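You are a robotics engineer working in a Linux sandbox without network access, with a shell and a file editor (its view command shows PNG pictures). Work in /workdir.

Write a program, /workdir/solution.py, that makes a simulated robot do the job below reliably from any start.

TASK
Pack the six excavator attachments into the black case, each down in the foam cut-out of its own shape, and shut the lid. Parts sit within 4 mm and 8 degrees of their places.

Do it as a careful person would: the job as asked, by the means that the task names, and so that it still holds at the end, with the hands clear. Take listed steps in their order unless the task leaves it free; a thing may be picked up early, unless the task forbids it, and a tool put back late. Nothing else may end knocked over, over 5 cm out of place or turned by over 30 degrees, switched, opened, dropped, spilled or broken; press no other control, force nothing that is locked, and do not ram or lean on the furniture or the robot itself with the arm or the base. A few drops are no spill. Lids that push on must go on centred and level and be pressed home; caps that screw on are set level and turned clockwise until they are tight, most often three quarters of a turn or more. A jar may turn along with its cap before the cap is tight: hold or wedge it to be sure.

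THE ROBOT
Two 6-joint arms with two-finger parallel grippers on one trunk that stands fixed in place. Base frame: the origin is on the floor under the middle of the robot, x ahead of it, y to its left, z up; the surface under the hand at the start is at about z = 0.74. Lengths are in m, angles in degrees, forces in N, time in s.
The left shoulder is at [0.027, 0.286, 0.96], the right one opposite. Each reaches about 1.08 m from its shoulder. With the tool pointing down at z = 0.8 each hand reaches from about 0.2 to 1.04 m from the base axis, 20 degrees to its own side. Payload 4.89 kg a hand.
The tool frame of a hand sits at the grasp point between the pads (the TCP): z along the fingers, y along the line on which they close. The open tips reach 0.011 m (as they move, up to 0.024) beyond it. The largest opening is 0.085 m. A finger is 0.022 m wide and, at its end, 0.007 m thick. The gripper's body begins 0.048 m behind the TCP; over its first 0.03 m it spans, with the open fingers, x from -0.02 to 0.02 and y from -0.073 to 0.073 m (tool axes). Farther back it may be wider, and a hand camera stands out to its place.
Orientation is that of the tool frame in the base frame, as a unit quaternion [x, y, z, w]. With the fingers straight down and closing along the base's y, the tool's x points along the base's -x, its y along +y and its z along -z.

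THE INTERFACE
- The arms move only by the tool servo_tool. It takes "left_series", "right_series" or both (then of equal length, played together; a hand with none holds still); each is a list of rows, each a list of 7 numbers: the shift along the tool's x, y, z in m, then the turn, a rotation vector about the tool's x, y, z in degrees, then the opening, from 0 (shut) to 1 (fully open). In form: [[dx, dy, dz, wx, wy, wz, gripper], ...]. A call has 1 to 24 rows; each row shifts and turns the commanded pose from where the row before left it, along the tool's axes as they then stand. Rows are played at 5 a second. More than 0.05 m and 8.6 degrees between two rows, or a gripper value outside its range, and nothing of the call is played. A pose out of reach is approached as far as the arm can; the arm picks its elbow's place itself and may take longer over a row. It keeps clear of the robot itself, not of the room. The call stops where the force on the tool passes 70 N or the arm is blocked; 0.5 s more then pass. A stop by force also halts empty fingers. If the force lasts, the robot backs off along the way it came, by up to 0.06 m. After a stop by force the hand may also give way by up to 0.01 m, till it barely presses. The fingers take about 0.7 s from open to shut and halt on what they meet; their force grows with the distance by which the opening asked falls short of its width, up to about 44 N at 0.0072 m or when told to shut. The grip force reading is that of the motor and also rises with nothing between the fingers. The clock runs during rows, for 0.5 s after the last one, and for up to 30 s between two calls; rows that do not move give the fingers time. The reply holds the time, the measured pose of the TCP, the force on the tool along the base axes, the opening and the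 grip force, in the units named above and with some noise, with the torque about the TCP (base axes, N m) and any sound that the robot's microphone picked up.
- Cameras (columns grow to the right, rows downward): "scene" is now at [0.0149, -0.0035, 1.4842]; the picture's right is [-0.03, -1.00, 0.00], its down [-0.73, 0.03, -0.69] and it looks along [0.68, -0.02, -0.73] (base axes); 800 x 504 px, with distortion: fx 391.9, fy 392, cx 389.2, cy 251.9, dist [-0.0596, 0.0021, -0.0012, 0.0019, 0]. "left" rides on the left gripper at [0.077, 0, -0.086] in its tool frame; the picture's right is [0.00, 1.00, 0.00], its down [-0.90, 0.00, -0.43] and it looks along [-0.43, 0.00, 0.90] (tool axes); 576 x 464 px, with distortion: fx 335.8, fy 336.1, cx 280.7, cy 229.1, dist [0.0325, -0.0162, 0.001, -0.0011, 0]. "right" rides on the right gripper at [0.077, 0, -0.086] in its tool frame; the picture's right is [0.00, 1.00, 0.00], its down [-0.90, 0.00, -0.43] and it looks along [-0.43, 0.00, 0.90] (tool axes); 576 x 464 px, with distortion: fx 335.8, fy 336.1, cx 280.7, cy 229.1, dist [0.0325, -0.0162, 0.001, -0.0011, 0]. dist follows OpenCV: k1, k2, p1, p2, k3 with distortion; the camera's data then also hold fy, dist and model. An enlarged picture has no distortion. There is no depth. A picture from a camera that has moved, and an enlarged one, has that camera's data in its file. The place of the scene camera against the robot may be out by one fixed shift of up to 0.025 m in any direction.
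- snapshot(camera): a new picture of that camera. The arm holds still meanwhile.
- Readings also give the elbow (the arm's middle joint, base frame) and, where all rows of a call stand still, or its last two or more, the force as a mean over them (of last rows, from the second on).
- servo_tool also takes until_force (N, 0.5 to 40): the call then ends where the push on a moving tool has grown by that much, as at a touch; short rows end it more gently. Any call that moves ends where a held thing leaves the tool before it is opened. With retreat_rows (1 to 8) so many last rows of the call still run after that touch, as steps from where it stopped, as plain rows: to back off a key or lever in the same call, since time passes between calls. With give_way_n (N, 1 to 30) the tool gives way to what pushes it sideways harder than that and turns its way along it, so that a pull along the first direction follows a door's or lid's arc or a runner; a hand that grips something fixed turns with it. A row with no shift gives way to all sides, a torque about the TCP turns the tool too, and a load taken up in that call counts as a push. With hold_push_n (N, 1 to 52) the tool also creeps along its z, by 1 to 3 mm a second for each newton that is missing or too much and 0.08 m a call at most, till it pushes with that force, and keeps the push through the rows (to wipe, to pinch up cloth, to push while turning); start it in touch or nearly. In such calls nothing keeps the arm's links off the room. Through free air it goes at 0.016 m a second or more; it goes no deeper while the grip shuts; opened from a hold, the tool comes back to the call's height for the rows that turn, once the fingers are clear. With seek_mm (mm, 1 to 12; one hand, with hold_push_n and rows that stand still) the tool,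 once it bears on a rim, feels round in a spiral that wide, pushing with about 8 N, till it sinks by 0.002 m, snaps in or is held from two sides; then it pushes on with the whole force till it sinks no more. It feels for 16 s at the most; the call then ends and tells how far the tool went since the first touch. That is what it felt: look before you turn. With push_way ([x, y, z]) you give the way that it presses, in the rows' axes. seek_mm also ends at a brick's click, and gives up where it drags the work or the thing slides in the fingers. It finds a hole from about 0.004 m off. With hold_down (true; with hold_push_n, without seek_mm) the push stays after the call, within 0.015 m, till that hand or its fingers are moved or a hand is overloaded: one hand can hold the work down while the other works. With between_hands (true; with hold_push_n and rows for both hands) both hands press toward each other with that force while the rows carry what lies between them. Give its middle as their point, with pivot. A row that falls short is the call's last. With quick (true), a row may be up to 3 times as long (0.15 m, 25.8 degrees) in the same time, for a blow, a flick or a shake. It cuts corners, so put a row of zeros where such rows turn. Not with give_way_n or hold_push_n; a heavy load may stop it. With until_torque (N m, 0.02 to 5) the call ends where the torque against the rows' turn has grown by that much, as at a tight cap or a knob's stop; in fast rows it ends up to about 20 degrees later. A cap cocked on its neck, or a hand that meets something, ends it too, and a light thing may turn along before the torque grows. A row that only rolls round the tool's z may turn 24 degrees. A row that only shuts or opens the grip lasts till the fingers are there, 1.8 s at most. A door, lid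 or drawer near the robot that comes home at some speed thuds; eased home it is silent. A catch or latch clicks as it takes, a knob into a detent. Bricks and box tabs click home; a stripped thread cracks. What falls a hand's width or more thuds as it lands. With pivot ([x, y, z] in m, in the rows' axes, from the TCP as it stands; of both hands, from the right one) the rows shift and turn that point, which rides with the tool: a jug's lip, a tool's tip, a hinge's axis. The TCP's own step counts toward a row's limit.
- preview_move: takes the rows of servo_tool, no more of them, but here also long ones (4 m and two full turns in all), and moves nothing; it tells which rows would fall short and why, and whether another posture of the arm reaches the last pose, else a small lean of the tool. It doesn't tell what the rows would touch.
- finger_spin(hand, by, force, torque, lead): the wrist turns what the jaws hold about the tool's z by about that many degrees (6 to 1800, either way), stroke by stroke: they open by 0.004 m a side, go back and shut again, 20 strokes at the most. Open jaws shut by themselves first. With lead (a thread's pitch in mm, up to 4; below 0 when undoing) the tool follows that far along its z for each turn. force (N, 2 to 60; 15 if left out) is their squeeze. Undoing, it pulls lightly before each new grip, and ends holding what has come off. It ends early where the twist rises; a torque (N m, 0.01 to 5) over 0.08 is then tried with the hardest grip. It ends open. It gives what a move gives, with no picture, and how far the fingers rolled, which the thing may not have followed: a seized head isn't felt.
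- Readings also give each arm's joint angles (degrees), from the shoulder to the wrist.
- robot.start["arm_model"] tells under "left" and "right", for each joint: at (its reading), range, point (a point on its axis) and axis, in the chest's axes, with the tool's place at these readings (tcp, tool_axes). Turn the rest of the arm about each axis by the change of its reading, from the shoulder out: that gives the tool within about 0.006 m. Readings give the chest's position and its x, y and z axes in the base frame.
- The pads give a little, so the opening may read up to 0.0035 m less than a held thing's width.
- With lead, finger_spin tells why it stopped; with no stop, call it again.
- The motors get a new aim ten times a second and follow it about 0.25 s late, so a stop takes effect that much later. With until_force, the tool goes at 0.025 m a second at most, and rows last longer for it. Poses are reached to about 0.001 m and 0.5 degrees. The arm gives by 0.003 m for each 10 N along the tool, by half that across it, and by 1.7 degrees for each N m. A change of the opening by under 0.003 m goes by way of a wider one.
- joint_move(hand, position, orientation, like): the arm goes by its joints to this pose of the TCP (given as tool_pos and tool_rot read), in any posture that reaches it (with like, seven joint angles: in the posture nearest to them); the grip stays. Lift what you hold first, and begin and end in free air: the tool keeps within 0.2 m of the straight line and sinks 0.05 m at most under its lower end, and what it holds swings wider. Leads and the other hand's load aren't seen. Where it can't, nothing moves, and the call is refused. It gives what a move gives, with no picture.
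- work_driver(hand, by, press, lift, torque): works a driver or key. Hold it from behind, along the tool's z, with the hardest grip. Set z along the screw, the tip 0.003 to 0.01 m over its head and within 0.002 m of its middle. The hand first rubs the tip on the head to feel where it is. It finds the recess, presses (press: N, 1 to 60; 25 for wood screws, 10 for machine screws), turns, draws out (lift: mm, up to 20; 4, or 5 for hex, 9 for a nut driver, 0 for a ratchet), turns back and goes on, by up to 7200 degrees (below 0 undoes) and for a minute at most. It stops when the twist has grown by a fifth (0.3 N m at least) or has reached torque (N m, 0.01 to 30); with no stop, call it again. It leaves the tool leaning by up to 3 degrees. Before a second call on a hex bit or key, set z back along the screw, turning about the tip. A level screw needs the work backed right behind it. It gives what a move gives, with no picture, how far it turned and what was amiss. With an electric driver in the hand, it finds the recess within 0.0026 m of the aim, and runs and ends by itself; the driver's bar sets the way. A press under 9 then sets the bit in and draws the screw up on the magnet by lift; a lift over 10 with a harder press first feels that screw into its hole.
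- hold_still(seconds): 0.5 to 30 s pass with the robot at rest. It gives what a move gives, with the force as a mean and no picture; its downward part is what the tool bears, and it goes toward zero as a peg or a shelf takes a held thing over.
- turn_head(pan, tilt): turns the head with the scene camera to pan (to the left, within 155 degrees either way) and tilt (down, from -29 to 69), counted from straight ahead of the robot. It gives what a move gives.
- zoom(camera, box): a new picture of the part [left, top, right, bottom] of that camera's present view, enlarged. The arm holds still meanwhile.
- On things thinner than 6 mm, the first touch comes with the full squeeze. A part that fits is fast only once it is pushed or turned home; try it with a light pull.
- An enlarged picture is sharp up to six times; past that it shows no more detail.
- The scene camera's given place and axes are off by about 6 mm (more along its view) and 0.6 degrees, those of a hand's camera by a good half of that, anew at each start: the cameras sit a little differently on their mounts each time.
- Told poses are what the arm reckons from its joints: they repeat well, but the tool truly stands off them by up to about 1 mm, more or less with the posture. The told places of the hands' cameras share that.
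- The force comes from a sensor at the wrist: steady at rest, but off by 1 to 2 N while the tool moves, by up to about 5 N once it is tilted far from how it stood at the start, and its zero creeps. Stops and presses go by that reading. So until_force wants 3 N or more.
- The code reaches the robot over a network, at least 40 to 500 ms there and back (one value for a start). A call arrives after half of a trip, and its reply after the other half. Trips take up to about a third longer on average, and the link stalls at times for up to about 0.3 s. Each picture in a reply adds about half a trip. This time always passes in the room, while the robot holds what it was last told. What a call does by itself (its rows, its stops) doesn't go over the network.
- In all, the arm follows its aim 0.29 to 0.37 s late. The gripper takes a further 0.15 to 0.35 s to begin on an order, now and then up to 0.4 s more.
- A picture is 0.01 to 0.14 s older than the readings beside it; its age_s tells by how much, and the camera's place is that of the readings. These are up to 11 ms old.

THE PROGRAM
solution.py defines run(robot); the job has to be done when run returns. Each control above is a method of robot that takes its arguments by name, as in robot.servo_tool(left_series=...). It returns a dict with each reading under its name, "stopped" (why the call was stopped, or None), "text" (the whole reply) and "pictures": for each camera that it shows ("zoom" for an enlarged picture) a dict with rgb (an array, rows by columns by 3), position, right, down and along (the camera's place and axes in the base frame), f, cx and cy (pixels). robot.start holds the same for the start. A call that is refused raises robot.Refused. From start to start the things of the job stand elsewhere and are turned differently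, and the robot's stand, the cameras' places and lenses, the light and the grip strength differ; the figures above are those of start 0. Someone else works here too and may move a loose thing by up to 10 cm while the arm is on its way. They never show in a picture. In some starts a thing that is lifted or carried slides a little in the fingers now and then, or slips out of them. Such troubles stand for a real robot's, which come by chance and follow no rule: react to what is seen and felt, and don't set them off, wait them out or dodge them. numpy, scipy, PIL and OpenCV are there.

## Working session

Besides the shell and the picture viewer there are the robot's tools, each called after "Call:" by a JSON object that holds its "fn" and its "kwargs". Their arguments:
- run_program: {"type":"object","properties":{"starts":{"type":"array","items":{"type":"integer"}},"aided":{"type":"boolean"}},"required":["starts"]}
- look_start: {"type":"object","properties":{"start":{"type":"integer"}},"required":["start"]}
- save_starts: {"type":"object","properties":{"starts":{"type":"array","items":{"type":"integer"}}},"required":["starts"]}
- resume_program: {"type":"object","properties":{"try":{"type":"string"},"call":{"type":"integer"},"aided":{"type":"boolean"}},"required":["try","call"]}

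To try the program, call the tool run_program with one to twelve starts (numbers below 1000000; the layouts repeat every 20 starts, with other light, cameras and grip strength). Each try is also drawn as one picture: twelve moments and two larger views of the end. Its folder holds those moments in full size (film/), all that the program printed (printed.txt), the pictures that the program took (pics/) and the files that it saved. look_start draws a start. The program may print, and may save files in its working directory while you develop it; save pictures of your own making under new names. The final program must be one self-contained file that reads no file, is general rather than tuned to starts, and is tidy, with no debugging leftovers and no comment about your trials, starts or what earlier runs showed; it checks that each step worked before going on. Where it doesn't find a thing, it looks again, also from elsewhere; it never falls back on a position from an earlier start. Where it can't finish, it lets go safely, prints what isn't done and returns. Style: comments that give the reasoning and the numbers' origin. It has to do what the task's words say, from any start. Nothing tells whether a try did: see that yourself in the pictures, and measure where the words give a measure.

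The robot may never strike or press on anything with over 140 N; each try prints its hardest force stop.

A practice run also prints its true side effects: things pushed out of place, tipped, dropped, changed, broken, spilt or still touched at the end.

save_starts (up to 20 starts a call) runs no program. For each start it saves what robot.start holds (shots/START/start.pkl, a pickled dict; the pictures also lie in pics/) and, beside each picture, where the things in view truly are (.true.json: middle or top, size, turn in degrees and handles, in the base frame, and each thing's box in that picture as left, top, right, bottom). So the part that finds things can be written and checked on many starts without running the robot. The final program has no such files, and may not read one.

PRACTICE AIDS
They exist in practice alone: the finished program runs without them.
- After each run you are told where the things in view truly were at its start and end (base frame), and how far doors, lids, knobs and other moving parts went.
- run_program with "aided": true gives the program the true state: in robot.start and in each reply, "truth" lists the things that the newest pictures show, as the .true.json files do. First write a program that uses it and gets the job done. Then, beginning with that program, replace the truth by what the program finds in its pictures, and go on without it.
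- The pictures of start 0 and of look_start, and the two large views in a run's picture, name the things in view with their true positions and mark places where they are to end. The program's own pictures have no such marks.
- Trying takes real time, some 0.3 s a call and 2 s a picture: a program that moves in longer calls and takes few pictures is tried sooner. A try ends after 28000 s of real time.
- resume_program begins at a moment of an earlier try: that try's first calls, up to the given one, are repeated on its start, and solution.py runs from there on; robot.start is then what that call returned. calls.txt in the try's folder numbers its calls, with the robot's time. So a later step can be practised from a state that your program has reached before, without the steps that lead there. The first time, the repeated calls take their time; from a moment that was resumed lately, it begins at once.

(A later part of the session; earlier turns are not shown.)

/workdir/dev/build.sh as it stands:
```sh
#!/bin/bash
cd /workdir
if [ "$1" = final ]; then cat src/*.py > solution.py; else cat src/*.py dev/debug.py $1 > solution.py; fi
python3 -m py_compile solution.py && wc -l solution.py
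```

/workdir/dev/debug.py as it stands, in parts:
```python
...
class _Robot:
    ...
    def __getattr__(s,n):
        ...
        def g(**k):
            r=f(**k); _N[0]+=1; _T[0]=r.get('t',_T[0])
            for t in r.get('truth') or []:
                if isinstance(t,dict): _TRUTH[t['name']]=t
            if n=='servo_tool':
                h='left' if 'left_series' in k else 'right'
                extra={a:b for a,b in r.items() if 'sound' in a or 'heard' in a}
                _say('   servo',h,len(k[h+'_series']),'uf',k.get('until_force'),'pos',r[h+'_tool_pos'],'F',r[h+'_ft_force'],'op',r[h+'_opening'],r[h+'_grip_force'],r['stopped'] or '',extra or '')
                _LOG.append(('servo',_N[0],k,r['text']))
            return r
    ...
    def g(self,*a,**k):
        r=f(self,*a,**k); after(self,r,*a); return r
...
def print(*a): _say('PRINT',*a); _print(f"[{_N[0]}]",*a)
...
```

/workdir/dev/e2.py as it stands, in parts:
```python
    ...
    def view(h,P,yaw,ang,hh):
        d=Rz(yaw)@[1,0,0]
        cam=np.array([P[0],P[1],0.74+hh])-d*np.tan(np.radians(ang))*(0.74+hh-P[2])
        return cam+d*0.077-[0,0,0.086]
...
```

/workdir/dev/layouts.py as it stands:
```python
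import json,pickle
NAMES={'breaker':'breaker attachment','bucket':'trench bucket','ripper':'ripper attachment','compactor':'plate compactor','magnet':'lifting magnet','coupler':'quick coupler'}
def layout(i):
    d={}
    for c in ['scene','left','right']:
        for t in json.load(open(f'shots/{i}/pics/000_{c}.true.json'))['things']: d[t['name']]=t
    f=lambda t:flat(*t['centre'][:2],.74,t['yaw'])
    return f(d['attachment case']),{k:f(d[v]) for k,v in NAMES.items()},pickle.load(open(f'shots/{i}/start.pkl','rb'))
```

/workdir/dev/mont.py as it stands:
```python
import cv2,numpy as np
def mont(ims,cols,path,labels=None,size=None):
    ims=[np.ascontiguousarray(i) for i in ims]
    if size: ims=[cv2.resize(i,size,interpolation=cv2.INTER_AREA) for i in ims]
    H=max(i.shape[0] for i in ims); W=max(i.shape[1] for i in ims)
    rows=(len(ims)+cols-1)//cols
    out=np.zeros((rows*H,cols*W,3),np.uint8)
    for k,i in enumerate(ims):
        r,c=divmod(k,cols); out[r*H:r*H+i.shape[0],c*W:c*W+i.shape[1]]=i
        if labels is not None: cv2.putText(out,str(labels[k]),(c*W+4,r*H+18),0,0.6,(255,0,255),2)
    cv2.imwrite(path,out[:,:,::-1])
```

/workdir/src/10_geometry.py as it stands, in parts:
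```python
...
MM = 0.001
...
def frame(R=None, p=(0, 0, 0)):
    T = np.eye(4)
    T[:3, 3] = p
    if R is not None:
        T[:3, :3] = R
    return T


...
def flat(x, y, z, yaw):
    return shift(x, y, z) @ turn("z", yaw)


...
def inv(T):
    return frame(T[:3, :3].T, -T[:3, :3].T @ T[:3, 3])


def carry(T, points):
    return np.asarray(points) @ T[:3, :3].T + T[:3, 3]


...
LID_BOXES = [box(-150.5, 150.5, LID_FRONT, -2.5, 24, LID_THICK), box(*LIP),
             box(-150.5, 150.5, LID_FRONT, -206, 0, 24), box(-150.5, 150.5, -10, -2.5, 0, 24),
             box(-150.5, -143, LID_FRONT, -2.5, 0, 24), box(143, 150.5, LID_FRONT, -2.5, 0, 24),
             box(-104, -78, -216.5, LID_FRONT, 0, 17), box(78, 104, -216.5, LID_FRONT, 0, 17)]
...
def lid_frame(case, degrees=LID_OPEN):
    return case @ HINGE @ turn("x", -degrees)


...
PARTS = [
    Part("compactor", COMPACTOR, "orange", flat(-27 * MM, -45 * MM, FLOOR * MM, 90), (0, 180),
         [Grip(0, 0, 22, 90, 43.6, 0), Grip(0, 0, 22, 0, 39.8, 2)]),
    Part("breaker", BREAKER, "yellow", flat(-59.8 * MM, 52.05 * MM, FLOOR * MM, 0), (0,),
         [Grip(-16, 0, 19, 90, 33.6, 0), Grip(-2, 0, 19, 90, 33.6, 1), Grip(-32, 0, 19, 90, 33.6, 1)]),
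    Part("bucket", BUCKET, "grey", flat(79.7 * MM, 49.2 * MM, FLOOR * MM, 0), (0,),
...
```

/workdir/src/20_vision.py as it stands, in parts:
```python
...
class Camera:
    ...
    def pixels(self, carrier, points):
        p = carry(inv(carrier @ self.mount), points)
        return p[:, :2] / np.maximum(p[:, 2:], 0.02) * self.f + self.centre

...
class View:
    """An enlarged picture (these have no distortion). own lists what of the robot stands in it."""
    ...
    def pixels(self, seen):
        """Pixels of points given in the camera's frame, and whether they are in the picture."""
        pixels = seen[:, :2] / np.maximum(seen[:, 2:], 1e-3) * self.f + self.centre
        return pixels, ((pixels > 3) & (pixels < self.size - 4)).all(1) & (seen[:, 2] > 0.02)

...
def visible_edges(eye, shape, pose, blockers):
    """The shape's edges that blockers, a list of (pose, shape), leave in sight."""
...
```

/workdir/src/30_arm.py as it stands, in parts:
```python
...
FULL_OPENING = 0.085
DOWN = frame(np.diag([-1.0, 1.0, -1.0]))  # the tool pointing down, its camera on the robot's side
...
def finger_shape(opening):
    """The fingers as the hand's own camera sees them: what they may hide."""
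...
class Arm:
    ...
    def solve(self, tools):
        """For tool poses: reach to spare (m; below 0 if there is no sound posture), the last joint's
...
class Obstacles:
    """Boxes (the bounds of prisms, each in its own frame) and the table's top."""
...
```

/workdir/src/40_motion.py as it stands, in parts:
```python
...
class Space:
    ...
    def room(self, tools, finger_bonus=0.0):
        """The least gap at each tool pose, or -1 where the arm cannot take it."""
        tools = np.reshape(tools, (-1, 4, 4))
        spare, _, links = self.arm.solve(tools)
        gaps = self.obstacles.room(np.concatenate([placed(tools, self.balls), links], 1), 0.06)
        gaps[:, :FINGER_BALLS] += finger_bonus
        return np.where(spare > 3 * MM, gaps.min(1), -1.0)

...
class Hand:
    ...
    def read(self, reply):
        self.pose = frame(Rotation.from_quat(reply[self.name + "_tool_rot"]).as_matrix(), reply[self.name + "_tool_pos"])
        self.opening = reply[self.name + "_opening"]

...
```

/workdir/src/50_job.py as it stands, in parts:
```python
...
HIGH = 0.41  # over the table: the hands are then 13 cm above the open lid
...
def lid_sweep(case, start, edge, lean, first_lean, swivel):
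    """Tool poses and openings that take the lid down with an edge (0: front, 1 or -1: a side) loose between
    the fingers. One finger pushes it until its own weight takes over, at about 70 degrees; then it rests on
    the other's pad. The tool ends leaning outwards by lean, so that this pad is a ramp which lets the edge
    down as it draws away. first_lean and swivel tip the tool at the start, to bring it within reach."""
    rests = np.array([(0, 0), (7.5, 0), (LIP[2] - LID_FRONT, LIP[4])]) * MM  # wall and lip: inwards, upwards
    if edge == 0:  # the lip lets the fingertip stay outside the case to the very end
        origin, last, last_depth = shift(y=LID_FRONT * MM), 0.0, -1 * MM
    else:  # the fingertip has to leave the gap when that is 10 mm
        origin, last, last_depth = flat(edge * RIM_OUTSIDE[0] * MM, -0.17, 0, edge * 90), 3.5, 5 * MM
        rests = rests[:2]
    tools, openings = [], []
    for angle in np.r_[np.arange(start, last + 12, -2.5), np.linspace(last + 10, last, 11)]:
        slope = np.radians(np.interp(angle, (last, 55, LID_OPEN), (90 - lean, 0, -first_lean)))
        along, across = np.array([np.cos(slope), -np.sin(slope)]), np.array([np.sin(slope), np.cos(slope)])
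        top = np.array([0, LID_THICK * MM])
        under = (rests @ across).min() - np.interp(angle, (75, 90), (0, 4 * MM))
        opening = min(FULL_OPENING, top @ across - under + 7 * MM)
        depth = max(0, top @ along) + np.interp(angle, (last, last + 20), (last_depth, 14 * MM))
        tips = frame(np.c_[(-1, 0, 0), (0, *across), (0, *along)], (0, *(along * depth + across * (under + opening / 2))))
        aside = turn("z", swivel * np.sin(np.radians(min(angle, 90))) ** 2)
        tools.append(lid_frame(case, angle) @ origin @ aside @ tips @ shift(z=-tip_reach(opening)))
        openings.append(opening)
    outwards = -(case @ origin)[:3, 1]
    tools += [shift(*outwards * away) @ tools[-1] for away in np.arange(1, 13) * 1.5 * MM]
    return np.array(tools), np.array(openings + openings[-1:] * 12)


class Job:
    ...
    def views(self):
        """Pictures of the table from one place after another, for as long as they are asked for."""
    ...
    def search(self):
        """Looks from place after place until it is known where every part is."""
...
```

```bash
cd /workdir && python3 - <<'E'
p='src/50_job.py'; s=open(p).read()
old=s[s.index("        opening = min(FULL_OPENING, top @ across"):s.index("        tips = frame(np.c_[(-1, 0, 0)")]
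new="""        depth = max(0, top @ along) + np.interp(angle, (last, last + 20), (last_depth, 14 * MM))
        over = max(top @ across, (top[1] + depth * np.sin(slope)) / np.cos(slope))  # the top's corner or its face
        opening = min(FULL_OPENING, over - under + 7 * MM)
"""
s=s.replace(old,new); open(p,'w').write(s)
p='dev/debug.py'; s=open(p).read()
s=s.replace("extra={a:b for a,b in r.items() if 'sound' in a or 'heard' in a}","extra=[l for l in r['text'].split('\\n') if 'heard' in l]")
s=s.replace("r['stopped'] or '',extra or '')","str(r['stopped'] or '')[:75],extra or '')")
open(p,'w').write(s)
E
dev/build.sh
```

```text
1372 solution.py
```

Call:
{"fn": "run_program", "kwargs": {"starts": [0,2,3,4,5,9], "aided": true}}

```text
start 0: the program ran to its end; ended at 335 s after 161 calls; force stops 0; side effects: none; picture: runs/007_start0/film.png
truly, at the start (base frame, m): attachment case middle [0.805, -0.058, 0.756], turned 0.0 degrees; breaker attachment middle [0.778, 0.246, 0.756], turned 75.0 degrees; trench bucket middle [0.799, -0.251, 0.757], turned 126.0 degrees; ripper attachment middle [0.56, -0.097, 0.756], turned 175.0 degrees; plate compactor middle [0.654, -0.376, 0.763], turned 134.0 degrees; lifting magnet middle [0.679, 0.134, 0.762], turned 49.0 degrees; quick coupler middle [0.562, 0.28, 0.756], turned 0.0 degrees; attachment case lid middle [0.805, 0.098, 0.874], turned to 100.0 degrees (shut 0.0, open 100.0)
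truly, at the end (base frame, m): attachment case middle [0.805, -0.058, 0.756], turned 0.0 degrees; breaker attachment middle [0.744, -0.005, 0.768], turned 0.0 degrees; trench bucket middle [0.886, -0.01, 0.769], turned -1.0 degrees; ripper attachment middle [0.709, -0.098, 0.768], turned 90.0 degrees; lifting magnet middle [0.844, -0.113, 0.774], turned 109.0 degrees; quick coupler middle [0.918, -0.105, 0.768], turned 90.0 degrees; blue elbow middle [0.565, 0.614, 0.766], turned -90.0 degrees; relief valve middle [0.57, 0.656, 0.767], turned -90.0 degrees; pressure gauge middle [0.57, 0.702, 0.766], turned -90.0 degrees; electric cross screwdriver middle [0.759, 0.698, 0.899], turned -90.0 degrees; fitting block middle [0.57, 0.68, 0.751], turned -90.0 degrees; cross screwdriver middle [0.76, 0.614, 0.841], turned -90.0 degrees; red elbow middle [0.565, 0.746, 0.766], turned -90.0 degrees
truly, parts that move: attachment case lid turns from 0 (shut) to 100 (open) degrees: 100 at the start, -0 to 100 on the way, -0 at the end
[129] Setback: the magnet could not be gripped
[161] lid -0.008642424228533983 0.7722051909447394
real 450 cpu 37

start 2: the program ran to its end; ended at 513 s after 246 calls; force stops 0; side effects: none; picture: runs/007_start2/film.png
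truly, at the start (base frame, m): attachment case middle [0.761, -0.056, 0.756], turned 171.0 degrees; breaker attachment middle [0.594, 0.173, 0.756], turned -63.0 degrees; trench bucket middle [0.766, -0.291, 0.757], turned -126.0 degrees; ripper attachment middle [0.552, -0.269, 0.756], turned -163.0 degrees; plate compactor middle [0.638, -0.402, 0.763], turned 35.0 degrees; lifting magnet middle [0.532, 0.331, 0.762], turned 0.0 degrees; quick coupler middle [0.716, 0.197, 0.756], turned 134.0 degrees; attachment case lid middle [0.737, -0.21, 0.874], turned to 100.0 degrees (shut 0.0, open 100.0); cross screwdriver middle [0.76, 0.564, 0.841], turned -90.0 degrees
truly, at the end (base frame, m): attachment case middle [0.764, -0.056, 0.756], turned 172.0 degrees; breaker attachment middle [0.817, -0.115, 0.768], turned 172.0 degrees; trench bucket middle [0.676, -0.091, 0.784], turned 177.0 degrees; ripper attachment middle [0.863, -0.032, 0.768], turned -98.0 degrees; plate compactor middle [0.798, -0.016, 0.775], turned 82.0 degrees; lifting magnet middle [0.734, 0.004, 0.774], turned -9.0 degrees; quick coupler middle [0.658, 0.006, 0.768], turned -98.0 degrees; attachment case lid middle [0.742, -0.21, 0.874], turned to 100.0 degrees (shut 0.0, open 100.0); box of copper seals middle [1.123, 0.313, 0.773], turned -88.0 degrees
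truly, parts that move: attachment case lid turns from 0 (shut) to 100 (open) degrees: 100 at the start, 99.9 to 100 on the way, 100 at the end; way bar (green end pushed in: it drives in; red: o slides from -5 (shut) to 5 (open) mm: 5 at the start, 5 to 5 on the way, 5 at the end; electric cross screwdriver shaft turns from 0 (shut) to 360 (open) degrees: 0 at the start, 0 to 0 on the way, 0 at the end
[70] Setback: the bucket is not where it was
[110] Setback: the ripper does not go into its cut-out
[193] Setback: the bucket does not go into its cut-out
[212] Setback: the ripper is not where it was
[216] Setback: the bucket is not where it was
[232] Setback: the ripper is not where it was
[236] Setback: the bucket is not where it was
[246] Setback: the ripper is not where it was
real 667 cpu 47

start 3: the program ran to its end; ended at 330 s after 148 calls; force stops 0; side effects: none; picture: runs/007_start3/film.png
truly, at the start (base frame, m): attachment case middle [0.655, 0.03, 0.756], turned -59.0 degrees; breaker attachment middle [0.583, 0.345, 0.756], turned 56.0 degrees; trench bucket middle [0.451, -0.335, 0.757], turned -92.0 degrees; ripper attachment middle [0.722, -0.249, 0.756], turned 75.0 degrees; plate compactor middle [0.55, -0.218, 0.763], turned 60.0 degrees; lifting magnet middle [0.475, 0.327, 0.762], turned -101.0 degrees; quick coupler middle [0.52, 0.488, 0.756], turned 54.0 degrees; attachment case lid middle [0.788, 0.109, 0.874], turned to 100.0 degrees (shut 0.0, open 100.0); cross screwdriver middle [0.66, 0.664, 0.841], turned -90.0 degrees
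truly, at the end (base frame, m): attachment case middle [0.655, 0.03, 0.756], turned -59.0 degrees; breaker attachment middle [0.669, 0.108, 0.768], turned -59.0 degrees; lifting magnet middle [0.629, -0.033, 0.774], turned -133.0 degrees; quick coupler middle [0.673, -0.093, 0.768], turned 31.0 degrees; cross screwdriver middle [0.66, 0.664, 0.841], turned -90.0 degrees; electric cross screwdriver middle [0.659, 0.748, 0.899], turned -90.0 degrees; blue elbow middle [0.465, 0.664, 0.766], turned -90.0 degrees; relief valve middle [0.47, 0.706, 0.767], turned -90.0 degrees; way bar (green end pushed in: it drives in; red: o middle [0.654, 0.748, 0.848], slid to 0.005 (shut -0.005, open 0.005); pressure gauge middle [0.47, 0.752, 0.766], turned -90.0 degrees; fitting block middle [0.47, 0.73, 0.751], turned -90.0 degrees; bracket screw middle [0.55, 0.74, 0.76], turned -90.0 degrees
truly, parts that move: attachment case lid turns from 0 (shut) to 100 (open) degrees: 100 at the start, -0 to 100 on the way, -0 at the end; way bar (green end pushed in: it drives in; red: o slides from -5 (shut) to 5 (open) mm: 5 at the start, 5 to 5 on the way, 5 at the end; electric cross screwdriver shaft turns from 0 (shut) to 360 (open) degrees: 0 at the start, 0 to 0 on the way, 0 at the end
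[148] lid -0.1577520804570661 0.9104130320470123
real 412 cpu 21

start 4: the program ran to its end; ended at 366 s after 158 calls; force stops 0; side effects: none; picture: runs/007_start4/film.png
truly, at the start (base frame, m): attachment case middle [0.758, -0.147, 0.756], turned 12.0 degrees; breaker attachment middle [0.617, 0.181, 0.756], turned -95.0 degrees; trench bucket middle [0.727, -0.418, 0.757], turned -102.0 degrees; ripper attachment middle [0.529, -0.285, 0.756], turned -102.0 degrees; plate compactor middle [0.504, -0.472, 0.763], turned -121.0 degrees; lifting magnet middle [0.491, 0.186, 0.762], turned -37.0 degrees; quick coupler middle [0.71, 0.117, 0.756], turned 2.0 degrees; attachment case lid middle [0.725, 0.005, 0.874], turned to 100.0 degrees (shut 0.0, open 100.0)
truly, at the end (base frame, m): attachment case middle [0.758, -0.147, 0.756], turned 12.0 degrees; breaker attachment middle [0.688, -0.109, 0.768], turned 12.0 degrees; trench bucket middle [0.826, -0.081, 0.769], turned 12.0 degrees; ripper attachment middle [0.674, -0.206, 0.768], turned 102.0 degrees; lifting magnet middle [0.81, -0.192, 0.774], turned -54.0 degrees; quick coupler middle [0.879, -0.168, 0.768], turned 103.0 degrees; electric cross screwdriver middle [0.709, 0.598, 0.899], turned -90.0 degrees; relief valve middle [0.52, 0.556, 0.767], turned -90.0 degrees; pressure gauge middle [0.52, 0.602, 0.766], turned -90.0 degrees; blue elbow middle [0.515, 0.514, 0.766], turned -90.0 degrees; red elbow middle [0.515, 0.646, 0.766], turned -90.0 degrees; cross screwdriver middle [0.71, 0.514, 0.841], turned -90.0 degrees; fitting block middle [0.52, 0.58, 0.751], turned -90.0 degrees; way bar (green end pushed in: it drives in; red: o middle [0.704, 0.598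, 0.848], slid to 0.005 (shut -0.005, open 0.005); bracket screw middle [0.6, 0.59, 0.76], turned -90.0 degrees; bracket screw middle [0.6, 0.63, 0.76], turned -90.0 degrees
truly, parts that move: attachment case lid turns from 0 (shut) to 100 (open) degrees: 100 at the start, -0 to 100 on the way, -0 at the end; way bar (green end pushed in: it drives in; red: o slides from -5 (shut) to 5 (open) mm: 5 at the start, 5 to 5 on the way, 5 at the end; electric cross screwdriver shaft turns from 0 (shut) to 360 (open) degrees: 0 at the start, 0 to 0 on the way, 0 at the end
[158] lid 0.029671710241452137 0.8874453649709099
real 478 cpu 50

start 5: the program ran to its end; ended at 320 s after 151 calls; force stops 0; side effects: none; picture: runs/007_start5/film.png
truly, at the start (base frame, m): attachment case middle [0.786, 0.117, 0.756], turned -80.0 degrees; breaker attachment middle [0.612, 0.33, 0.756], turned 2.0 degrees; trench bucket middle [0.57, -0.241, 0.757], turned 73.0 degrees; ripper attachment middle [0.733, -0.197, 0.756], turned 36.0 degrees; plate compactor middle [0.672, -0.332, 0.763], turned -129.0 degrees; lifting magnet middle [0.585, -0.033, 0.762], turned -25.0 degrees; quick coupler middle [0.711, 0.441, 0.756], turned -51.0 degrees; cross screwdriver middle [0.76, 0.664, 0.841], turned -90.0 degrees; attachment case lid middle [0.939, 0.144, 0.874], turned to 100.0 degrees (shut 0.0, open 100.0); blue elbow middle [0.565, 0.664, 0.766], turned -90.0 degrees; electric cross screwdriver middle [0.759, 0.748, 0.899], turned -90.0 degrees; relief valve middle [0.57, 0.706, 0.767], turned -90.0 degrees; tool block middle [0.76, 0.705, 0.775], turned -90.0 degrees; way bar (green end pushed in: it drives in; red: o middle [0.754, 0.748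, 0.848], slid to 0.005 (shut -0.005, open 0.005)
truly, at the end (base frame, m): attachment case middle [0.786, 0.117, 0.756], turned -80.0 degrees; breaker attachment middle [0.827, 0.186, 0.768], turned -80.0 degrees; quick coupler middle [0.761, -0.004, 0.768], turned 10.0 degrees; blue elbow middle [0.565, 0.664, 0.766], turned -90.0 degrees; relief valve middle [0.57, 0.706, 0.767], turned -90.0 degrees; pressure gauge middle [0.57, 0.752, 0.766], turned -90.0 degrees
truly, parts that move: attachment case lid turns from 0 (shut) to 100 (open) degrees: 100 at the start, -0 to 100 on the way, -0 at the end; way bar (green end pushed in: it drives in; red: o slides from -5 (shut) to 5 (open) mm: 5 at the start, 5 to 5 on the way, 5 at the end; electric cross screwdriver shaft turns from 0 (shut) to 360 (open) degrees: 0 at the start, 0 to 0 on the way, 0 at the end
[151] lid -0.14240129864965873 0.607574121769909
real 412 cpu 18

start 9: the program ran to its end; ended at 376 s after 170 calls; force stops 0; side effects: none; picture: runs/007_start9/film.png
truly, at the start (base frame, m): attachment case middle [0.699, 0.153, 0.756], turned -64.0 degrees; breaker attachment middle [0.79, 0.469, 0.756], turned -67.0 degrees; trench bucket middle [0.686, -0.097, 0.757], turned -84.0 degrees; ripper attachment middle [0.59, -0.112, 0.756], turned -100.0 degrees; plate compactor middle [0.651, -0.256, 0.763], turned -77.0 degrees; lifting magnet middle [0.63, 0.403, 0.762], turned 79.0 degrees; quick coupler middle [0.645, 0.506, 0.756], turned 69.0 degrees; attachment case lid middle [0.838, 0.222, 0.874], turned to 100.0 degrees (shut 0.0, open 100.0); cross screwdriver middle [0.76, 0.714, 0.841], turned -90.0 degrees; blue elbow middle [0.565, 0.714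, 0.766], turned -90.0 degrees; relief valve middle [0.57, 0.756, 0.767], turned -90.0 degrees
truly, at the end (base frame, m): attachment case middle [0.699, 0.153, 0.756], turned -64.0 degrees; breaker attachment middle [0.719, 0.23, 0.768], turned -64.0 degrees; trench bucket middle [0.777, 0.103, 0.769], turned -63.0 degrees; ripper attachment middle [0.622, 0.22, 0.768], turned 26.0 degrees; plate compactor middle [0.647, 0.157, 0.775], turned 26.0 degrees; lifting magnet middle [0.667, 0.093, 0.774], turned 74.0 degrees; quick coupler middle [0.708, 0.031, 0.768], turned 26.0 degrees; blue elbow middle [0.565, 0.714, 0.766], turned -90.0 degrees
truly, parts that move: attachment case lid turns from 0 (shut) to 100 (open) degrees: 100 at the start, 100 to 100 on the way, 100 at the end; way bar (green end pushed in: it drives in; red: o slides from -5 (shut) to 5 (open) mm: 5 at the start, 5 to 5 on the way, 5 at the end
[90] Setback: the bucket does not go into its cut-out
[169] Setback: the bucket is not where it was
[170] Setback: no hand has room to take the bucket to its place
[170] Setback: no hand has room to take the bucket to its place
[170] Setback: no hand has room to take the bucket to its place
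[170] Setback: no hand has room to take the bucket to its place
[170] Setback: no hand has room to take the bucket to its place
real 478 cpu 32
```

```bash
cd /workdir; tr() { awk -v a=$2 -v b=$3 '{s=substr($0,2,3)+0; if(s>=a&&s<=b)print}' runs/$1/trace.txt | cut -c1-190; }; tr 007_start0 122 134; echo; for s in 0 3 4 5; do tail -9 runs/007_start$s/trace.txt | grep servo | cut -c1-200; echo; done; cat > dev/tr.sh <<'E'
#!/bin/bash
awk -v a=$2 -v b=$3 '{s=substr($0,2,3)+0; if(s>=a&&s<=b)print}' /workdir/runs/$1/trace.txt | cut -c1-${4:-190}
E
chmod +x dev/tr.sh
```

```text
[122  248.0]    servo left 15 uf None pos [0.6372, 0.1592, 0.8578] F [-0.1, 0.3, 0.0] op 0.0364 0.1  
[123  248.0] view 34 left
[123  248.0]   sight 34 magnet (679.1 132.7 740.0 yaw 4.0 tilt 0.4) 0.96/0.77 ([0.679, 0.134, 0.762], 49.0, 0, None)
[123  248.0] CHOOSE magnet ('left', 0, np.float64(4.1), '(672.3 143.0 793.3 yaw 124.1 tilt 30.3)', '(833.0 -119.7 805.6 yaw -150.4 tilt 30.0)')
[124  250.1]    servo left 5 uf None pos [0.6511, 0.1742, 0.858] F [-0.1, -0.7, 0.0] op 0.0364 0.1  
[125  250.1] view 35 left
[125  250.1]   sight 35 magnet (679.6 132.1 739.8 yaw -2.1 tilt 0.1) 0.95/0.71 ([0.679, 0.134, 0.762], 49.0, 0, None)
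[125  250.1] CHOOSE magnet ('left', 0, np.float64(2.2), '(673.9 142.9 793.1 yaw 117.9 tilt 30.1)', '(833.0 -119.7 805.6 yaw -150.4 tilt 30.0)')
[126  251.6]    servo left 2 uf None pos [0.6557, 0.1762, 0.8579] F [0.5, -0.6, 0.1] op 0.0364 0.1  
[127  255.4]    servo left 3 uf 6 pos [0.6735, 0.1429, 0.7933] F [1.1, 0.5, 0.3] op 0.0364 0.1  
[128  255.4] view 36 left
[128  255.4]   fit take magnet sup 0.13 n 362 (679.6 133.0 740.3 yaw -2.1 tilt 0.1) moved [-0.0 0.9 0.5 0.1 0.0 -0.0]
[129  256.8]    servo left 3 uf None pos [0.6554, 0.1757, 0.8577] F [0.7, 0.2, -0.3] op 0.0364 0.0  
[129  256.8] PRINT Setback: the magnet could not be gripped
[129  256.8] CHOOSE magnet ('left', 0, np.float64(2.2), '(673.9 142.9 793.1 yaw 117.9 tilt 30.1)', '(833.0 -119.7 805.6 yaw -150.4 tilt 30.0)')
[130  258.1]    servo left 2 uf None pos [0.6557, 0.1756, 0.8577] F [0.7, 0.4, -0.5] op 0.0364 0.2  
[131  258.1] view 37 left
[131  258.1]   sight 37 magnet (771.9 168.3 739.9 yaw 6.3 tilt 0.2) 0.95/0.69 ([0.772, 0.17, 0.762], 52.0, 0, None)
[131  258.1] CHOOSE magnet ('left', 0, np.float64(3.6), '(760.8 173.3 793.2 yaw 156.4 tilt 30.2)', '(833.0 -119.7 805.6 yaw -150.4 tilt 30.0)')
[132  260.4]    servo left 6 uf None pos [0.7261, 0.1883, 0.8585] F [-0.3, 0.4, 0.1] op 0.0364 0.1  
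[133  260.4] view 38 left
[133  260.4]   sight 38 magnet (772.1 168.9 739.9 yaw 1.8 tilt 0.2) 0.96/0.72 ([0.772, 0.17, 0.762], 52.0, 0, None)
[133  260.4] CHOOSE magnet ('left', 0, np.float64(1.7), '(761.4 174.7 793.2 yaw 151.9 tilt 30.2)', '(833.0 -119.7 805.6 yaw -150.4 tilt 30.0)')
[134  261.8]    servo left 2 uf None pos [0.7282, 0.1918, 0.8586] F [0.7, -0.2, 0.2] op 0.0364 0.1  

[154  307.0]    servo right 21 uf None pos [0.7802, 0.1155, 1.0241] F [0.9, 1.0, 0.4] op 0.0481 0.1  
[155  309.7]    servo right 3 uf 6 pos [0.8024, 0.1079, 0.9858] F [1.5, 1.2, 0.5] op 0.0481 0.0  
[156  319.3]    servo right 24 uf 20 pos [0.8041, -0.098, 0.9294] F [-0.4, -1.2, -0.6] op 0.0497 0.5  
[157  326.5]    servo right 24 uf 20 pos [0.8042, -0.1489, 0.8041] F [-0.5, -0.8, -0.4] op 0.0764 0.1  
[158  329.4]    servo right 11 uf 20 pos [0.8035, -0.1645, 0.8046] F [-0.7, -0.3, -0.1] op 0.0764 0.0  
[159  330.6]    servo right 3 uf None pos [0.8033, -0.1924, 0.8461] F [-0.6, -0.6, -0.8] op 0.0764 0.1  
[160  334.9]    servo right 14 uf None pos [0.4211, -0.5634, 1.1486] F [0.4, -0.1, -0.5] op 0.0764 0.0  

[141  298.6]    servo left 6 uf None pos [0.8049, 0.1195, 1.0302] F [0.5, -1.4, 0.1] op 0.0492 0.2  
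[142  301.5]    servo left 3 uf 6 pos [0.7982, 0.116, 0.986] F [0.3, -0.6, 0.4] op 0.0492 0.1  
[143  312.2]    servo left 24 uf 20 pos [0.6211, 0.0108, 0.9294] F [-1.0, -0.2, -0.7] op 0.0504 0.3  
[144  320.3]    servo left 24 uf 20 pos [0.5769, -0.0153, 0.804] F [0.1, 0.3, -1.0] op 0.0764 0.0  ['heard: thud']
[145  323.4]    servo left 11 uf 20 pos [0.5643, -0.023, 0.8042] F [0.1, -0.1, -0.4] op 0.0764 0.0  
[146  325.0]    servo left 3 uf None pos [0.5399, -0.0374, 0.8446] F [0.0, -0.1, -1.1] op 0.0764 0.0  
[147  329.1]    servo left 16 uf None pos [0.4211, 0.5597, 1.1515] F [0.2, -0.8, -0.5] op 0.0764 0.1  

[151  336.6]    servo right 4 uf None pos [0.7215, 0.0234, 1.0302] F [0.0, -0.4, -0.2] op 0.0484 0.0  
[152  339.3]    servo right 3 uf 6 pos [0.7226, 0.0148, 0.9867] F [0.2, 0.1, 0.1] op 0.0484 0.0  
[153  349.8]    servo right 24 uf 20 pos [0.7672, -0.1861, 0.9293] F [0.5, -1.5, -0.8] op 0.0504 0.9  
[154  357.6]    servo right 24 uf 20 pos [0.7783, -0.2361, 0.8046] F [0.1, -0.8, -0.1] op 0.0764 0.0  
[155  360.6]    servo right 11 uf 20 pos [0.7801, -0.2494, 0.8042] F [0.3, -0.9, 0.0] op 0.0764 0.0  
[156  361.9]    servo right 3 uf None pos [0.7865, -0.2778, 0.8447] F [0.0, -0.9, -0.4] op 0.0764 0.1  
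[157  365.3]    servo right 13 uf None pos [0.418, -0.5578, 1.1504] F [0.4, -0.1, -0.8] op 0.0764 0.1  

[144  291.0]    servo left 18 uf None pos [0.935, 0.1622, 1.0176] F [0.3, -1.1, -1.2] op 0.0496 0.0  
[145  294.6]    servo left 3 uf 6 pos [0.9475, 0.1449, 0.9802] F [0.6, -0.9, -0.8] op 0.0493 0.0  
[146  305.0]    servo left 24 uf 20 pos [0.7472, 0.1097, 0.93] F [-0.4, -0.3, -3.1] op 0.0499 0.5  
[147  312.3]    servo left 24 uf 20 pos [0.6968, 0.1021, 0.8036] F [-0.1, -0.5, -2.2] op 0.0762 0.1  ['heard: thud']
[148  315.3]    servo left 11 uf 20 pos [0.6825, 0.1001, 0.8036] F [-0.3, -0.3, -2.1] op 0.0762 0.0  
[149  316.7]    servo left 3 uf None pos [0.6541, 0.0953, 0.8453] F [-0.1, -0.2, -2.6] op 0.0762 0.1  
[150  320.3]    servo left 14 uf None pos [0.4229, 0.5609, 1.1522] F [-0.4, -0.5, -1.0] op 0.0762 0.1  
```

```bash
cd /workdir && dev/tr.sh 007_start2 66 71; dev/tr.sh 007_start2 78 114 | grep -v "hold change"
```

```text
[ 66  158.9]    servo left 4 uf None pos [0.8252, -0.118, 0.8363] F [0.1, 0.3, -0.4] op 0.0425 0.0  
[ 67  158.9] view 19 left
[ 67  158.9]   fit seated breaker sup 0.89 n 716 (813.4 -116.2 753.3 yaw 171.1 tilt 0.3) moved [-0.1 -0.7 1.0 0.2 -0.1 0.1]
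[ 67  158.9] SEATED breaker True ([0.813, -0.116, 0.768], 171.0, 0, None) goal (812.5 -117.0 752.2 yaw 171.0 tilt 0.0)
[ 67  158.9] CHOOSE bucket ('left', 0, np.float64(2.1), '(404.3 275.9 779.0 yaw -131.2 tilt 0.0)', '(690.5 -94.5 791.2 yaw 171.0 tilt 0.0)')
[ 68  161.7]    servo left 4 uf None pos [0.8252, -0.118, 0.8362] F [0.1, 0.1, -0.2] op 0.0725 0.1  
[ 69  166.0]    servo left 16 uf None pos [0.405, 0.2764, 0.8534] F [0.2, 0.0, 0.4] op 0.0725 0.0  
[ 70  166.0] view 20 left
[ 70  166.0]   sight 20 magnet (533.4 331.0 739.8 yaw 0.1 tilt 0.2) 0.95/0.81 ([0.532, 0.331, 0.762], 0.0, 0, None)
[ 70  166.0] PRINT Setback: the bucket is not where it was
[ 71  166.0] view 21 scene
[ 71  166.0]   sight 21 bucket (767.3 -291.5 740.0 yaw -126.1 tilt 0.1) 0.82/0.86 ([0.766, -0.291, 0.757], -126.0, 0, None)
[ 71  166.0] CHOOSE ripper ('right', 1, np.float64(5.2), '(549.0 -280.8 782.2 yaw -163.8 tilt 0.1)', '(871.1 -42.1 794.8 yaw -100.3 tilt 0.0)')
[ 78  183.0] view 23 right
[ 78  183.0]   fit take ripper sup 0.78 n 649 (553.1 -268.7 739.7 yaw -162.6 tilt 0.3) moved [-0.0 -0.3 -0.3 -0.1 -0.2 0.1]
[ 79  185.5]    servo right 4 uf None pos [0.5488, -0.2815, 0.7827] F [-0.9, 0.1, 0.6] op 0.0228 30.1  
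[ 80  187.2]    servo right 4 uf None pos [0.5488, -0.2815, 0.8024] F [0.3, 0.1, -2.9] op 0.0228 30.0  
[ 81  196.5]    servo right 9 uf None pos [0.5002, -0.2502, 0.8031] F [0.5, 0.0, -1.7] op 0.0228 29.7  
[ 82  199.0]    servo right 8 uf None pos [0.4998, -0.0497, 0.8321] F [-0.2, -0.5, -2.2] op 0.0228 30.4  
[ 83  202.7]    servo right 14 uf None pos [0.8711, -0.0414, 0.8688] F [-0.3, 0.2, -1.9] op 0.0228 29.8  
[ 84  204.2]    servo right 3 uf None pos [0.8711, -0.0415, 0.8289] F [-0.2, -0.1, -1.5] op 0.0228 30.2  
[ 85  204.2] view 24 right
[ 85  204.2]   fit trial ripper sup 0.85 n 397 (862.2 -33.0 787.1 yaw -99.8 tilt 0.6) moved [0.5 0.7 0.8 -0.1 -0.4 -0.9]
[ 85  204.2]   fit insert foam sup 0.78 n 190 (761.7 -55.7 740.4 yaw 171.0 tilt 0.0) moved [0.0 -0.6 0.4 0.0 0.0 0.0]
[ 86  206.2]    servo right 3 uf None pos [0.8705, -0.0406, 0.8151] F [0.1, -0.3, -1.3] op 0.0228 29.9  
[ 87  206.2] view 25 right
[ 87  206.2]   fit trial ripper sup 0.85 n 416 (861.6 -32.0 773.2 yaw -98.7 tilt 0.2) moved [0.3 -0.0 -0.2 -0.3 -0.2 0.3]
[ 87  206.2]   fit insert foam sup 0.73 n 145 (761.8 -55.9 740.3 yaw 170.9 tilt 0.0) moved [-0.1 -0.4 0.3 0.0 -0.0 -0.0]
[ 88  207.9]    servo right 2 uf None pos [0.8705, -0.0406, 0.8152] F [0.0, -0.4, -1.3] op 0.0228 29.8  
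[ 89  212.1]    servo right 16 uf 5 pos [0.8712, -0.041, 0.7978] F [-1.2, -0.6, -2.7] op 0.0228 29.9  
[ 90  213.6]    servo right 3 uf None pos [0.8694, -0.0404, 0.8098] F [-0.1, 0.0, -2.7] op 0.0228 29.7  
[ 91  213.6] view 26 right
[ 91  213.6]   fit trial ripper sup 0.86 n 421 (861.2 -31.9 767.7 yaw -99.6 tilt 0.5) moved [0.0 0.4 -0.1 0.3 -0.3 -0.5]
[ 91  213.6]   fit insert foam sup 0.71 n 124 (761.7 -56.0 740.2 yaw 170.8 tilt 0.0) moved [-0.1 -0.3 0.2 -0.0 0.0 -0.2]
[ 92  215.3]    servo right 2 uf None pos [0.8707, -0.0418, 0.8151] F [0.5, -0.2, -2.3] op 0.0228 29.7  
[ 93  215.3] view 27 right
[ 93  215.3]   fit trial ripper sup 0.83 n 413 (861.6 -32.5 772.9 yaw -99.1 tilt 0.4) moved [-0.4 -0.4 -0.3 0.0 -0.0 0.0]
[ 93  215.3]   fit insert foam sup 0.73 n 142 (761.6 -55.9 740.1 yaw 170.8 tilt 0.0) moved [0.1 -0.3 0.1 0.0 0.0 -0.1]
[ 94  217.1]    servo right 2 uf None pos [0.8709, -0.0427, 0.8151] F [0.3, 0.7, -2.7] op 0.0228 29.6  
[ 95  221.2]    servo right 16 uf 5 pos [0.872, -0.0417, 0.7979] F [-0.7, 0.6, -1.8] op 0.0228 30.4  
[ 96  222.8]    servo right 3 uf None pos [0.8695, -0.0419, 0.8105] F [-0.2, 0.2, -2.6] op 0.0228 29.8  
[ 97  222.8] view 28 right
[ 97  222.8]   fit trial ripper sup 0.84 n 419 (860.6 -33.2 768.7 yaw -98.9 tilt 0.5) moved [0.5 0.2 0.4 -0.0 -0.3 0.1]
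[ 97  222.8]   fit insert foam sup 0.72 n 124 (761.5 -56.0 740.2 yaw 170.8 tilt 0.0) moved [0.1 -0.2 0.2 -0.0 0.0 -0.2]
[ 98  224.5]    servo right 2 uf None pos [0.8694, -0.0418, 0.8148] F [-0.3, 0.1, -2.3] op 0.0228 30.0  
[ 99  224.5] view 29 right
[ 99  224.5]   fit trial ripper sup 0.81 n 418 (861.0 -33.0 772.9 yaw -99.4 tilt 0.4) moved [0.0 0.1 0.0 -0.1 -0.1 0.1]
[ 99  224.5]   fit insert foam sup 0.75 n 139 (761.6 -56.0 740.3 yaw 170.8 tilt 0.0) moved [0.0 -0.2 0.3 0.0 0.0 -0.2]
[100  226.3]    servo right 2 uf None pos [0.8695, -0.042, 0.815] F [0.2, 0.0, -2.2] op 0.0228 29.8  
[101  230.4]    servo right 16 uf 5 pos [0.8711, -0.0416, 0.7991] F [-1.1, 0.3, -1.7] op 0.0228 29.3  
[102  231.9]    servo right 3 uf None pos [0.8691, -0.042, 0.8085] F [-0.6, 0.3, -2.0] op 0.0228 29.6  
[103  231.9] view 30 right
[103  231.9]   fit trial ripper sup 0.84 n 417 (860.4 -32.8 766.4 yaw -99.6 tilt 0.3) moved [-0.1 -0.3 -0.3 -0.0 0.3 -0.2]
[103  231.9]   fit insert foam sup 0.71 n 119 (761.5 -56.0 740.2 yaw 170.8 tilt 0.0) moved [0.1 -0.2 0.1 0.0 0.0 -0.2]
[104  233.7]    servo right 2 uf None pos [0.8701, -0.0422, 0.8154] F [-0.4, 0.2, -2.6] op 0.0228 29.9  
[105  233.7] view 31 right
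[105  233.7]   fit trial ripper sup 0.81 n 418 (861.7 -33.3 773.1 yaw -99.3 tilt 0.5) moved [-0.2 0.2 -0.1 -0.1 -0.2 0.2]
[105  233.7]   fit insert foam sup 0.75 n 137 (761.6 -56.0 740.2 yaw 170.8 tilt 0.0) moved [-0.0 -0.2 0.2 0.0 0.0 -0.2]
[106  235.4]    servo right 2 uf None pos [0.8701, -0.0422, 0.8154] F [-0.1, 0.2, -2.2] op 0.0228 29.4  
[107  239.5]    servo right 16 uf 5 pos [0.871, -0.0415, 0.7987] F [-1.3, 0.2, -2.0] op 0.0228 29.9  
[108  241.0]    servo right 3 uf None pos [0.8689, -0.0424, 0.8095] F [-0.1, 0.0, -2.3] op 0.0228 30.0  
[109  243.1]    servo right 4 uf None pos [0.8689, -0.0423, 0.8096] F [-0.2, -0.2, 0.7] op 0.0312 0.0  
[110  244.8]    servo right 4 uf None pos [0.8696, -0.0425, 0.8494] F [-0.2, 0.2, 0.0] op 0.0312 0.0  
[110  244.8] PRINT Setback: the ripper does not go into its cut-out
[111  244.8] view 32 scene
[111  244.8]   sight 32 ripper (854.7 -35.6 767.9 yaw -103.6 tilt 0.1) 0.84/0.64 ([0.86, -0.033, 0.768], -99.0, 0, None)
[111  244.8] CHOOSE coupler ('left', 0, np.float64(3.1), '(713.1 196.2 780.8 yaw 22.5 tilt 0.2)', '(659.6 5.8 793.3 yaw 149.9 tilt 0.0)')
[112  248.2]    servo right 8 uf None pos [0.7009, -0.1494, 1.0802] F [0.1, 0.0, 0.3] op 0.0312 0.1  
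[113  251.6]    servo right 12 uf None pos [0.4191, -0.5585, 1.1514] F [-0.1, -0.3, -0.1] op 0.0312 0.0  
[114  253.7]    servo left 4 uf None pos [0.421, 0.5608, 1.1501] F [0.4, -0.1, 0.3] op 0.0643 0.0  
```

```bash
cd /workdir && cat > dev/lib.py <<'E'
import glob,time,pickle,re,json,sys
for f in sorted(glob.glob('src/*.py'))+['dev/layouts.py','dev/mont.py']: exec(open(f).read())
class R: pass
def setup(i):
    case,P,s=layout(i%20); r=R(); r.start=s; j=Job(r); j.case=case; j.where=dict(P)
    for h in j.hands: h.pose=h.aim=flat(0.42,0.56*h.side,.74+HIGH,-45*h.side)@DOWN
    return j
def load(run): return pickle.load(open(f'runs/{run}/views.pkl','rb'))
def val(text,key): return np.array(json.loads(re.search(re.escape(key)+r': (\[.*\])',text).group(1)))
def reading(d,n,h):
    t=[l for l in d['log'] if l[1]==n][0][3]
    return frame(Rotation.from_quat(val(t,h+'_tool_rot')).as_matrix(),val(t,h+'_tool_pos')),val(t,h+'_joint angles'),val(t,h+'_elbow'),t
def mkview(v,cams=None):
    pic=dict(v['pic'],rgb=cv2.imdecode(v['png'],1)); c=R(); c.fix=v['fix']; c.name=v['cam']
    return View(pic,c,[(v['tool'],finger_shape(v['opening']))] if v['tool'] is not None else [])
def overlay(view,items,im=None):
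    im=view.rgb.copy() if im is None else im
    for pose,shape,col in items:
        pts=visible_edges(view.pose[:3,3],shape,pose,view.own)[0]
        px,ok=view.pixels(carry(inv(view.pose)@pose,pts))
        for p in px[ok]: cv2.circle(im,tuple(np.round(p).astype(int)),1,col,-1) if im.shape[1]>700 else im.__setitem__((int(round(p[1])),int(round(p[0]))),col)
    return im
PART={p.name:p for p in PARTS}
E
cat > dev/t7.py <<'E'
exec(open('dev/lib.py').read())
for run,i,h,calls in (('007_start2',2,1,(81,88,89,95,101)),('007_start9',9,1,range(66,90))):
    d=load(run); j=setup(i); H=j.hands[h]
    for n in calls:
        try: T,q,e,t=reading(d,n,H.name)
        except IndexError: continue
        sp,ro,l=H.arm.solve(T[None]); g=Obstacles(.74,[(lid_frame(j.case),LID_BOXES)]).room(l,.06)[0]
        print(run,n,T[:3,3].round(4),q,e,l[0,-1,:3].round(4),'spare',sp.round(3),'gap',(g.min()*1000).round(1),g.argmin(),'F',val(t,H.name+'_ft_force'), 'stopped' in t)
E
python3 dev/t7.py; ls runs/007_start2/film runs/007_start2/pics | head -30
```

```text
007_start2 81 [ 0.5002 -0.2502  0.8031] [  4.7  17.4   0.  127.4 144.7  90.2 -75.1] [ 0.186  -0.403   1.3662] [ 0.1863 -0.4097  1.3655] spare [0.454] gap 60.0 0 F [ 0.5  0.  -1.7] False
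007_start2 88 [ 0.8705 -0.0406  0.8152] [ 16.4  68.4   0.   30.4  99.3  89.6 -64.2] [ 0.4369 -0.302   1.1158] [ 0.4392 -0.3087  1.1159] spare [0.028] gap 28.2 19 F [ 0.  -0.4 -1.3] False
007_start2 89 [ 0.8712 -0.041   0.7978] [ 16.3  69.    0.   31.8 101.6  89.7 -63.9] [ 0.439  -0.3021  1.1121] [ 0.4404 -0.3083  1.1127] spare [0.032] gap 10.7 17 F [-1.2 -0.6 -2.7] False
007_start2 95 [ 0.872  -0.0417  0.7979] [ 16.1  69.3   0.   31.2 101.   89.  -64.6] [ 0.4401 -0.303   1.11  ] [ 0.4419 -0.3096  1.1098] spare [0.03] gap 10.8 17 F [-0.7  0.6 -1.8] False
007_start2 101 [ 0.8711 -0.0416  0.7991] [ 16.1  68.5   0.   32.8 102.5  88.9 -64.2] [ 0.438  -0.3042  1.1159] [ 0.4396 -0.3105  1.1162] spare [0.033] gap 10.8 17 F [-1.1  0.3 -1.7] False
007_start9 66 [ 0.6826 -0.0771  0.8564] [ 18.   37.8   0.   82.3 119.7  90.  -30. ] [ 0.306  -0.333   1.2961] [ 0.3079 -0.3396  1.2957] spare [0.201] gap 60.0 0 F [-0.2  0.   0.1] False
007_start9 67 [ 0.6823 -0.0772  0.7812] [ 18.   43.6   0.   85.  128.1  90.  -29.9] [ 0.336  -0.323   1.2678] [ 0.3384 -0.3296  1.2681] spare [0.214] gap 60.0 0 F [ 0.5 -0.3  0.6] False
007_start9 69 [ 0.6823 -0.0772  0.7815] [ 18.   43.5   0.   84.9 128.   90.  -30. ] [ 0.336  -0.323   1.2678] [ 0.3383 -0.3299  1.2682] spare [0.214] gap 60.0 0 F [0.1 0.2 0.3] False
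007_start9 70 [ 0.6823 -0.0771  0.8014] [ 18.   41.9   0.   84.4 125.9  90.  -30. ] [ 0.328  -0.3261  1.276 ] [ 0.3299 -0.3326  1.2764] spare [0.211] gap 60.0 0 F [ 0.1  0.  -1.6] False
007_start9 71 [ 0.6824 -0.077   0.8413] [ 18.   38.9   0.   83.  121.4  90.  -30. ] [ 0.3121 -0.3311  1.2909] [ 0.3136 -0.3376  1.2909] spare [0.204] gap 60.0 0 F [ 0.6 -0.3 -1.4] False
007_start9 72 [0.767  0.119  0.8229] [ 28.6  67.3   0.   31.4  98.4  89.9 -39.9] [ 0.401 -0.226  1.124] [ 0.4042 -0.2322  1.1238] spare [0.03] gap 60.0 0 F [-0.1 -0.1 -1. ] False
007_start9 74 [0.7696 0.1244 0.8215] [ 30.1  79.9   0.    4.8  79.6  94.5 -37.6] [ 0.4181 -0.2041  1.0349] [ 0.422  -0.2102  1.034 ] spare [0.001] gap 60.0 0 F [0.4 0.9 0.4] False
007_start9 76 [0.7688 0.1243 0.8219] [ 30.1  78.9   0.    6.9  80.7  94.4 -37.6] [ 0.4169 -0.2049  1.042 ] [ 0.4203 -0.2113  1.045 ] spare [0.002] gap 60.0 0 F [-0.1  0.  -0.3] False
007_start9 78 [0.768  0.1243 0.8213] [ 30.3  79.8   0.    5.   79.5  94.9 -37.4] [ 0.4179 -0.2028  1.0351] [ 0.4212 -0.2095  1.0361] spare [0.001] gap 60.0 0 F [ 0.1  0.4 -0.5] False
007_start9 80 [0.7681 0.1242 0.8214] [ 30.3  79.8   0.    5.   79.5  94.9 -37.4] [ 0.4179 -0.2028  1.0351] [ 0.4213 -0.2095  1.0358] spare [0.001] gap 60.0 0 F [0.3 0.6 0. ] False
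007_start9 82 [0.7672 0.1244 0.8222] [ 30.4  80.2   0.    4.1  78.8  95.3 -37.2] [ 0.418  -0.202   1.0331] [ 0.4209 -0.2084  1.0341] spare [0.001] gap 60.0 0 F [ 0.4  0.2 -0.5] False
007_start9 84 [0.7663 0.1234 0.8226] [ 30.4  78.8   0.    7.   80.2  95.3 -37.2] [ 0.4161 -0.203   1.0429] [ 0.4197 -0.209   1.0417] spare [0.001] gap 60.0 0 F [ 0.7  0.1 -0.2] False
007_start9 86 [0.7663 0.1234 0.8225] [ 30.4  78.8   0.    7.   80.2  95.3 -37.2] [ 0.4161 -0.203   1.0429] [ 0.4197 -0.2093  1.0421] spare [0.001] gap 60.0 0 F [-0.1  0.2 -0.4] False
007_start9 88 [0.7653 0.1231 0.8229] [ 30.5  81.4   0.    1.3  76.7  95.5 -37.1] [ 0.419  -0.201   1.0232] [ 0.4217 -0.2077  1.0281] spare [0.] gap 60.0 0 F [-0.2  0.1 -0.2] False
007_start9 89 [0.7652 0.123  0.823 ] [ 30.4  81.4   0.    1.3  76.7  95.5 -37.1] [ 0.419  -0.201   1.0232] [ 0.4214 -0.2079  1.0306] spare [0.] gap 60.0 0 F [0.2 0.  1.2] False
runs/007_start2/film:
00_0s.png
01_29s.png
02_51s.png
03_76s.png
04_110s.png
05_146s.png
06_177s.png
07_225s.png
08_282s.png
09_354s.png
10_415s.png
11_513s.png

runs/007_start2/pics:
000_left.json
000_left.png
000_right.json
000_right.png
000_scene.json
000_scene.png
003_zoom.json
003_zoom.png
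006_zoom.json
006_zoom.png
008_zoom.json
008_zoom.png
012_zoom.json
012_zoom.png
015_zoom.json
```

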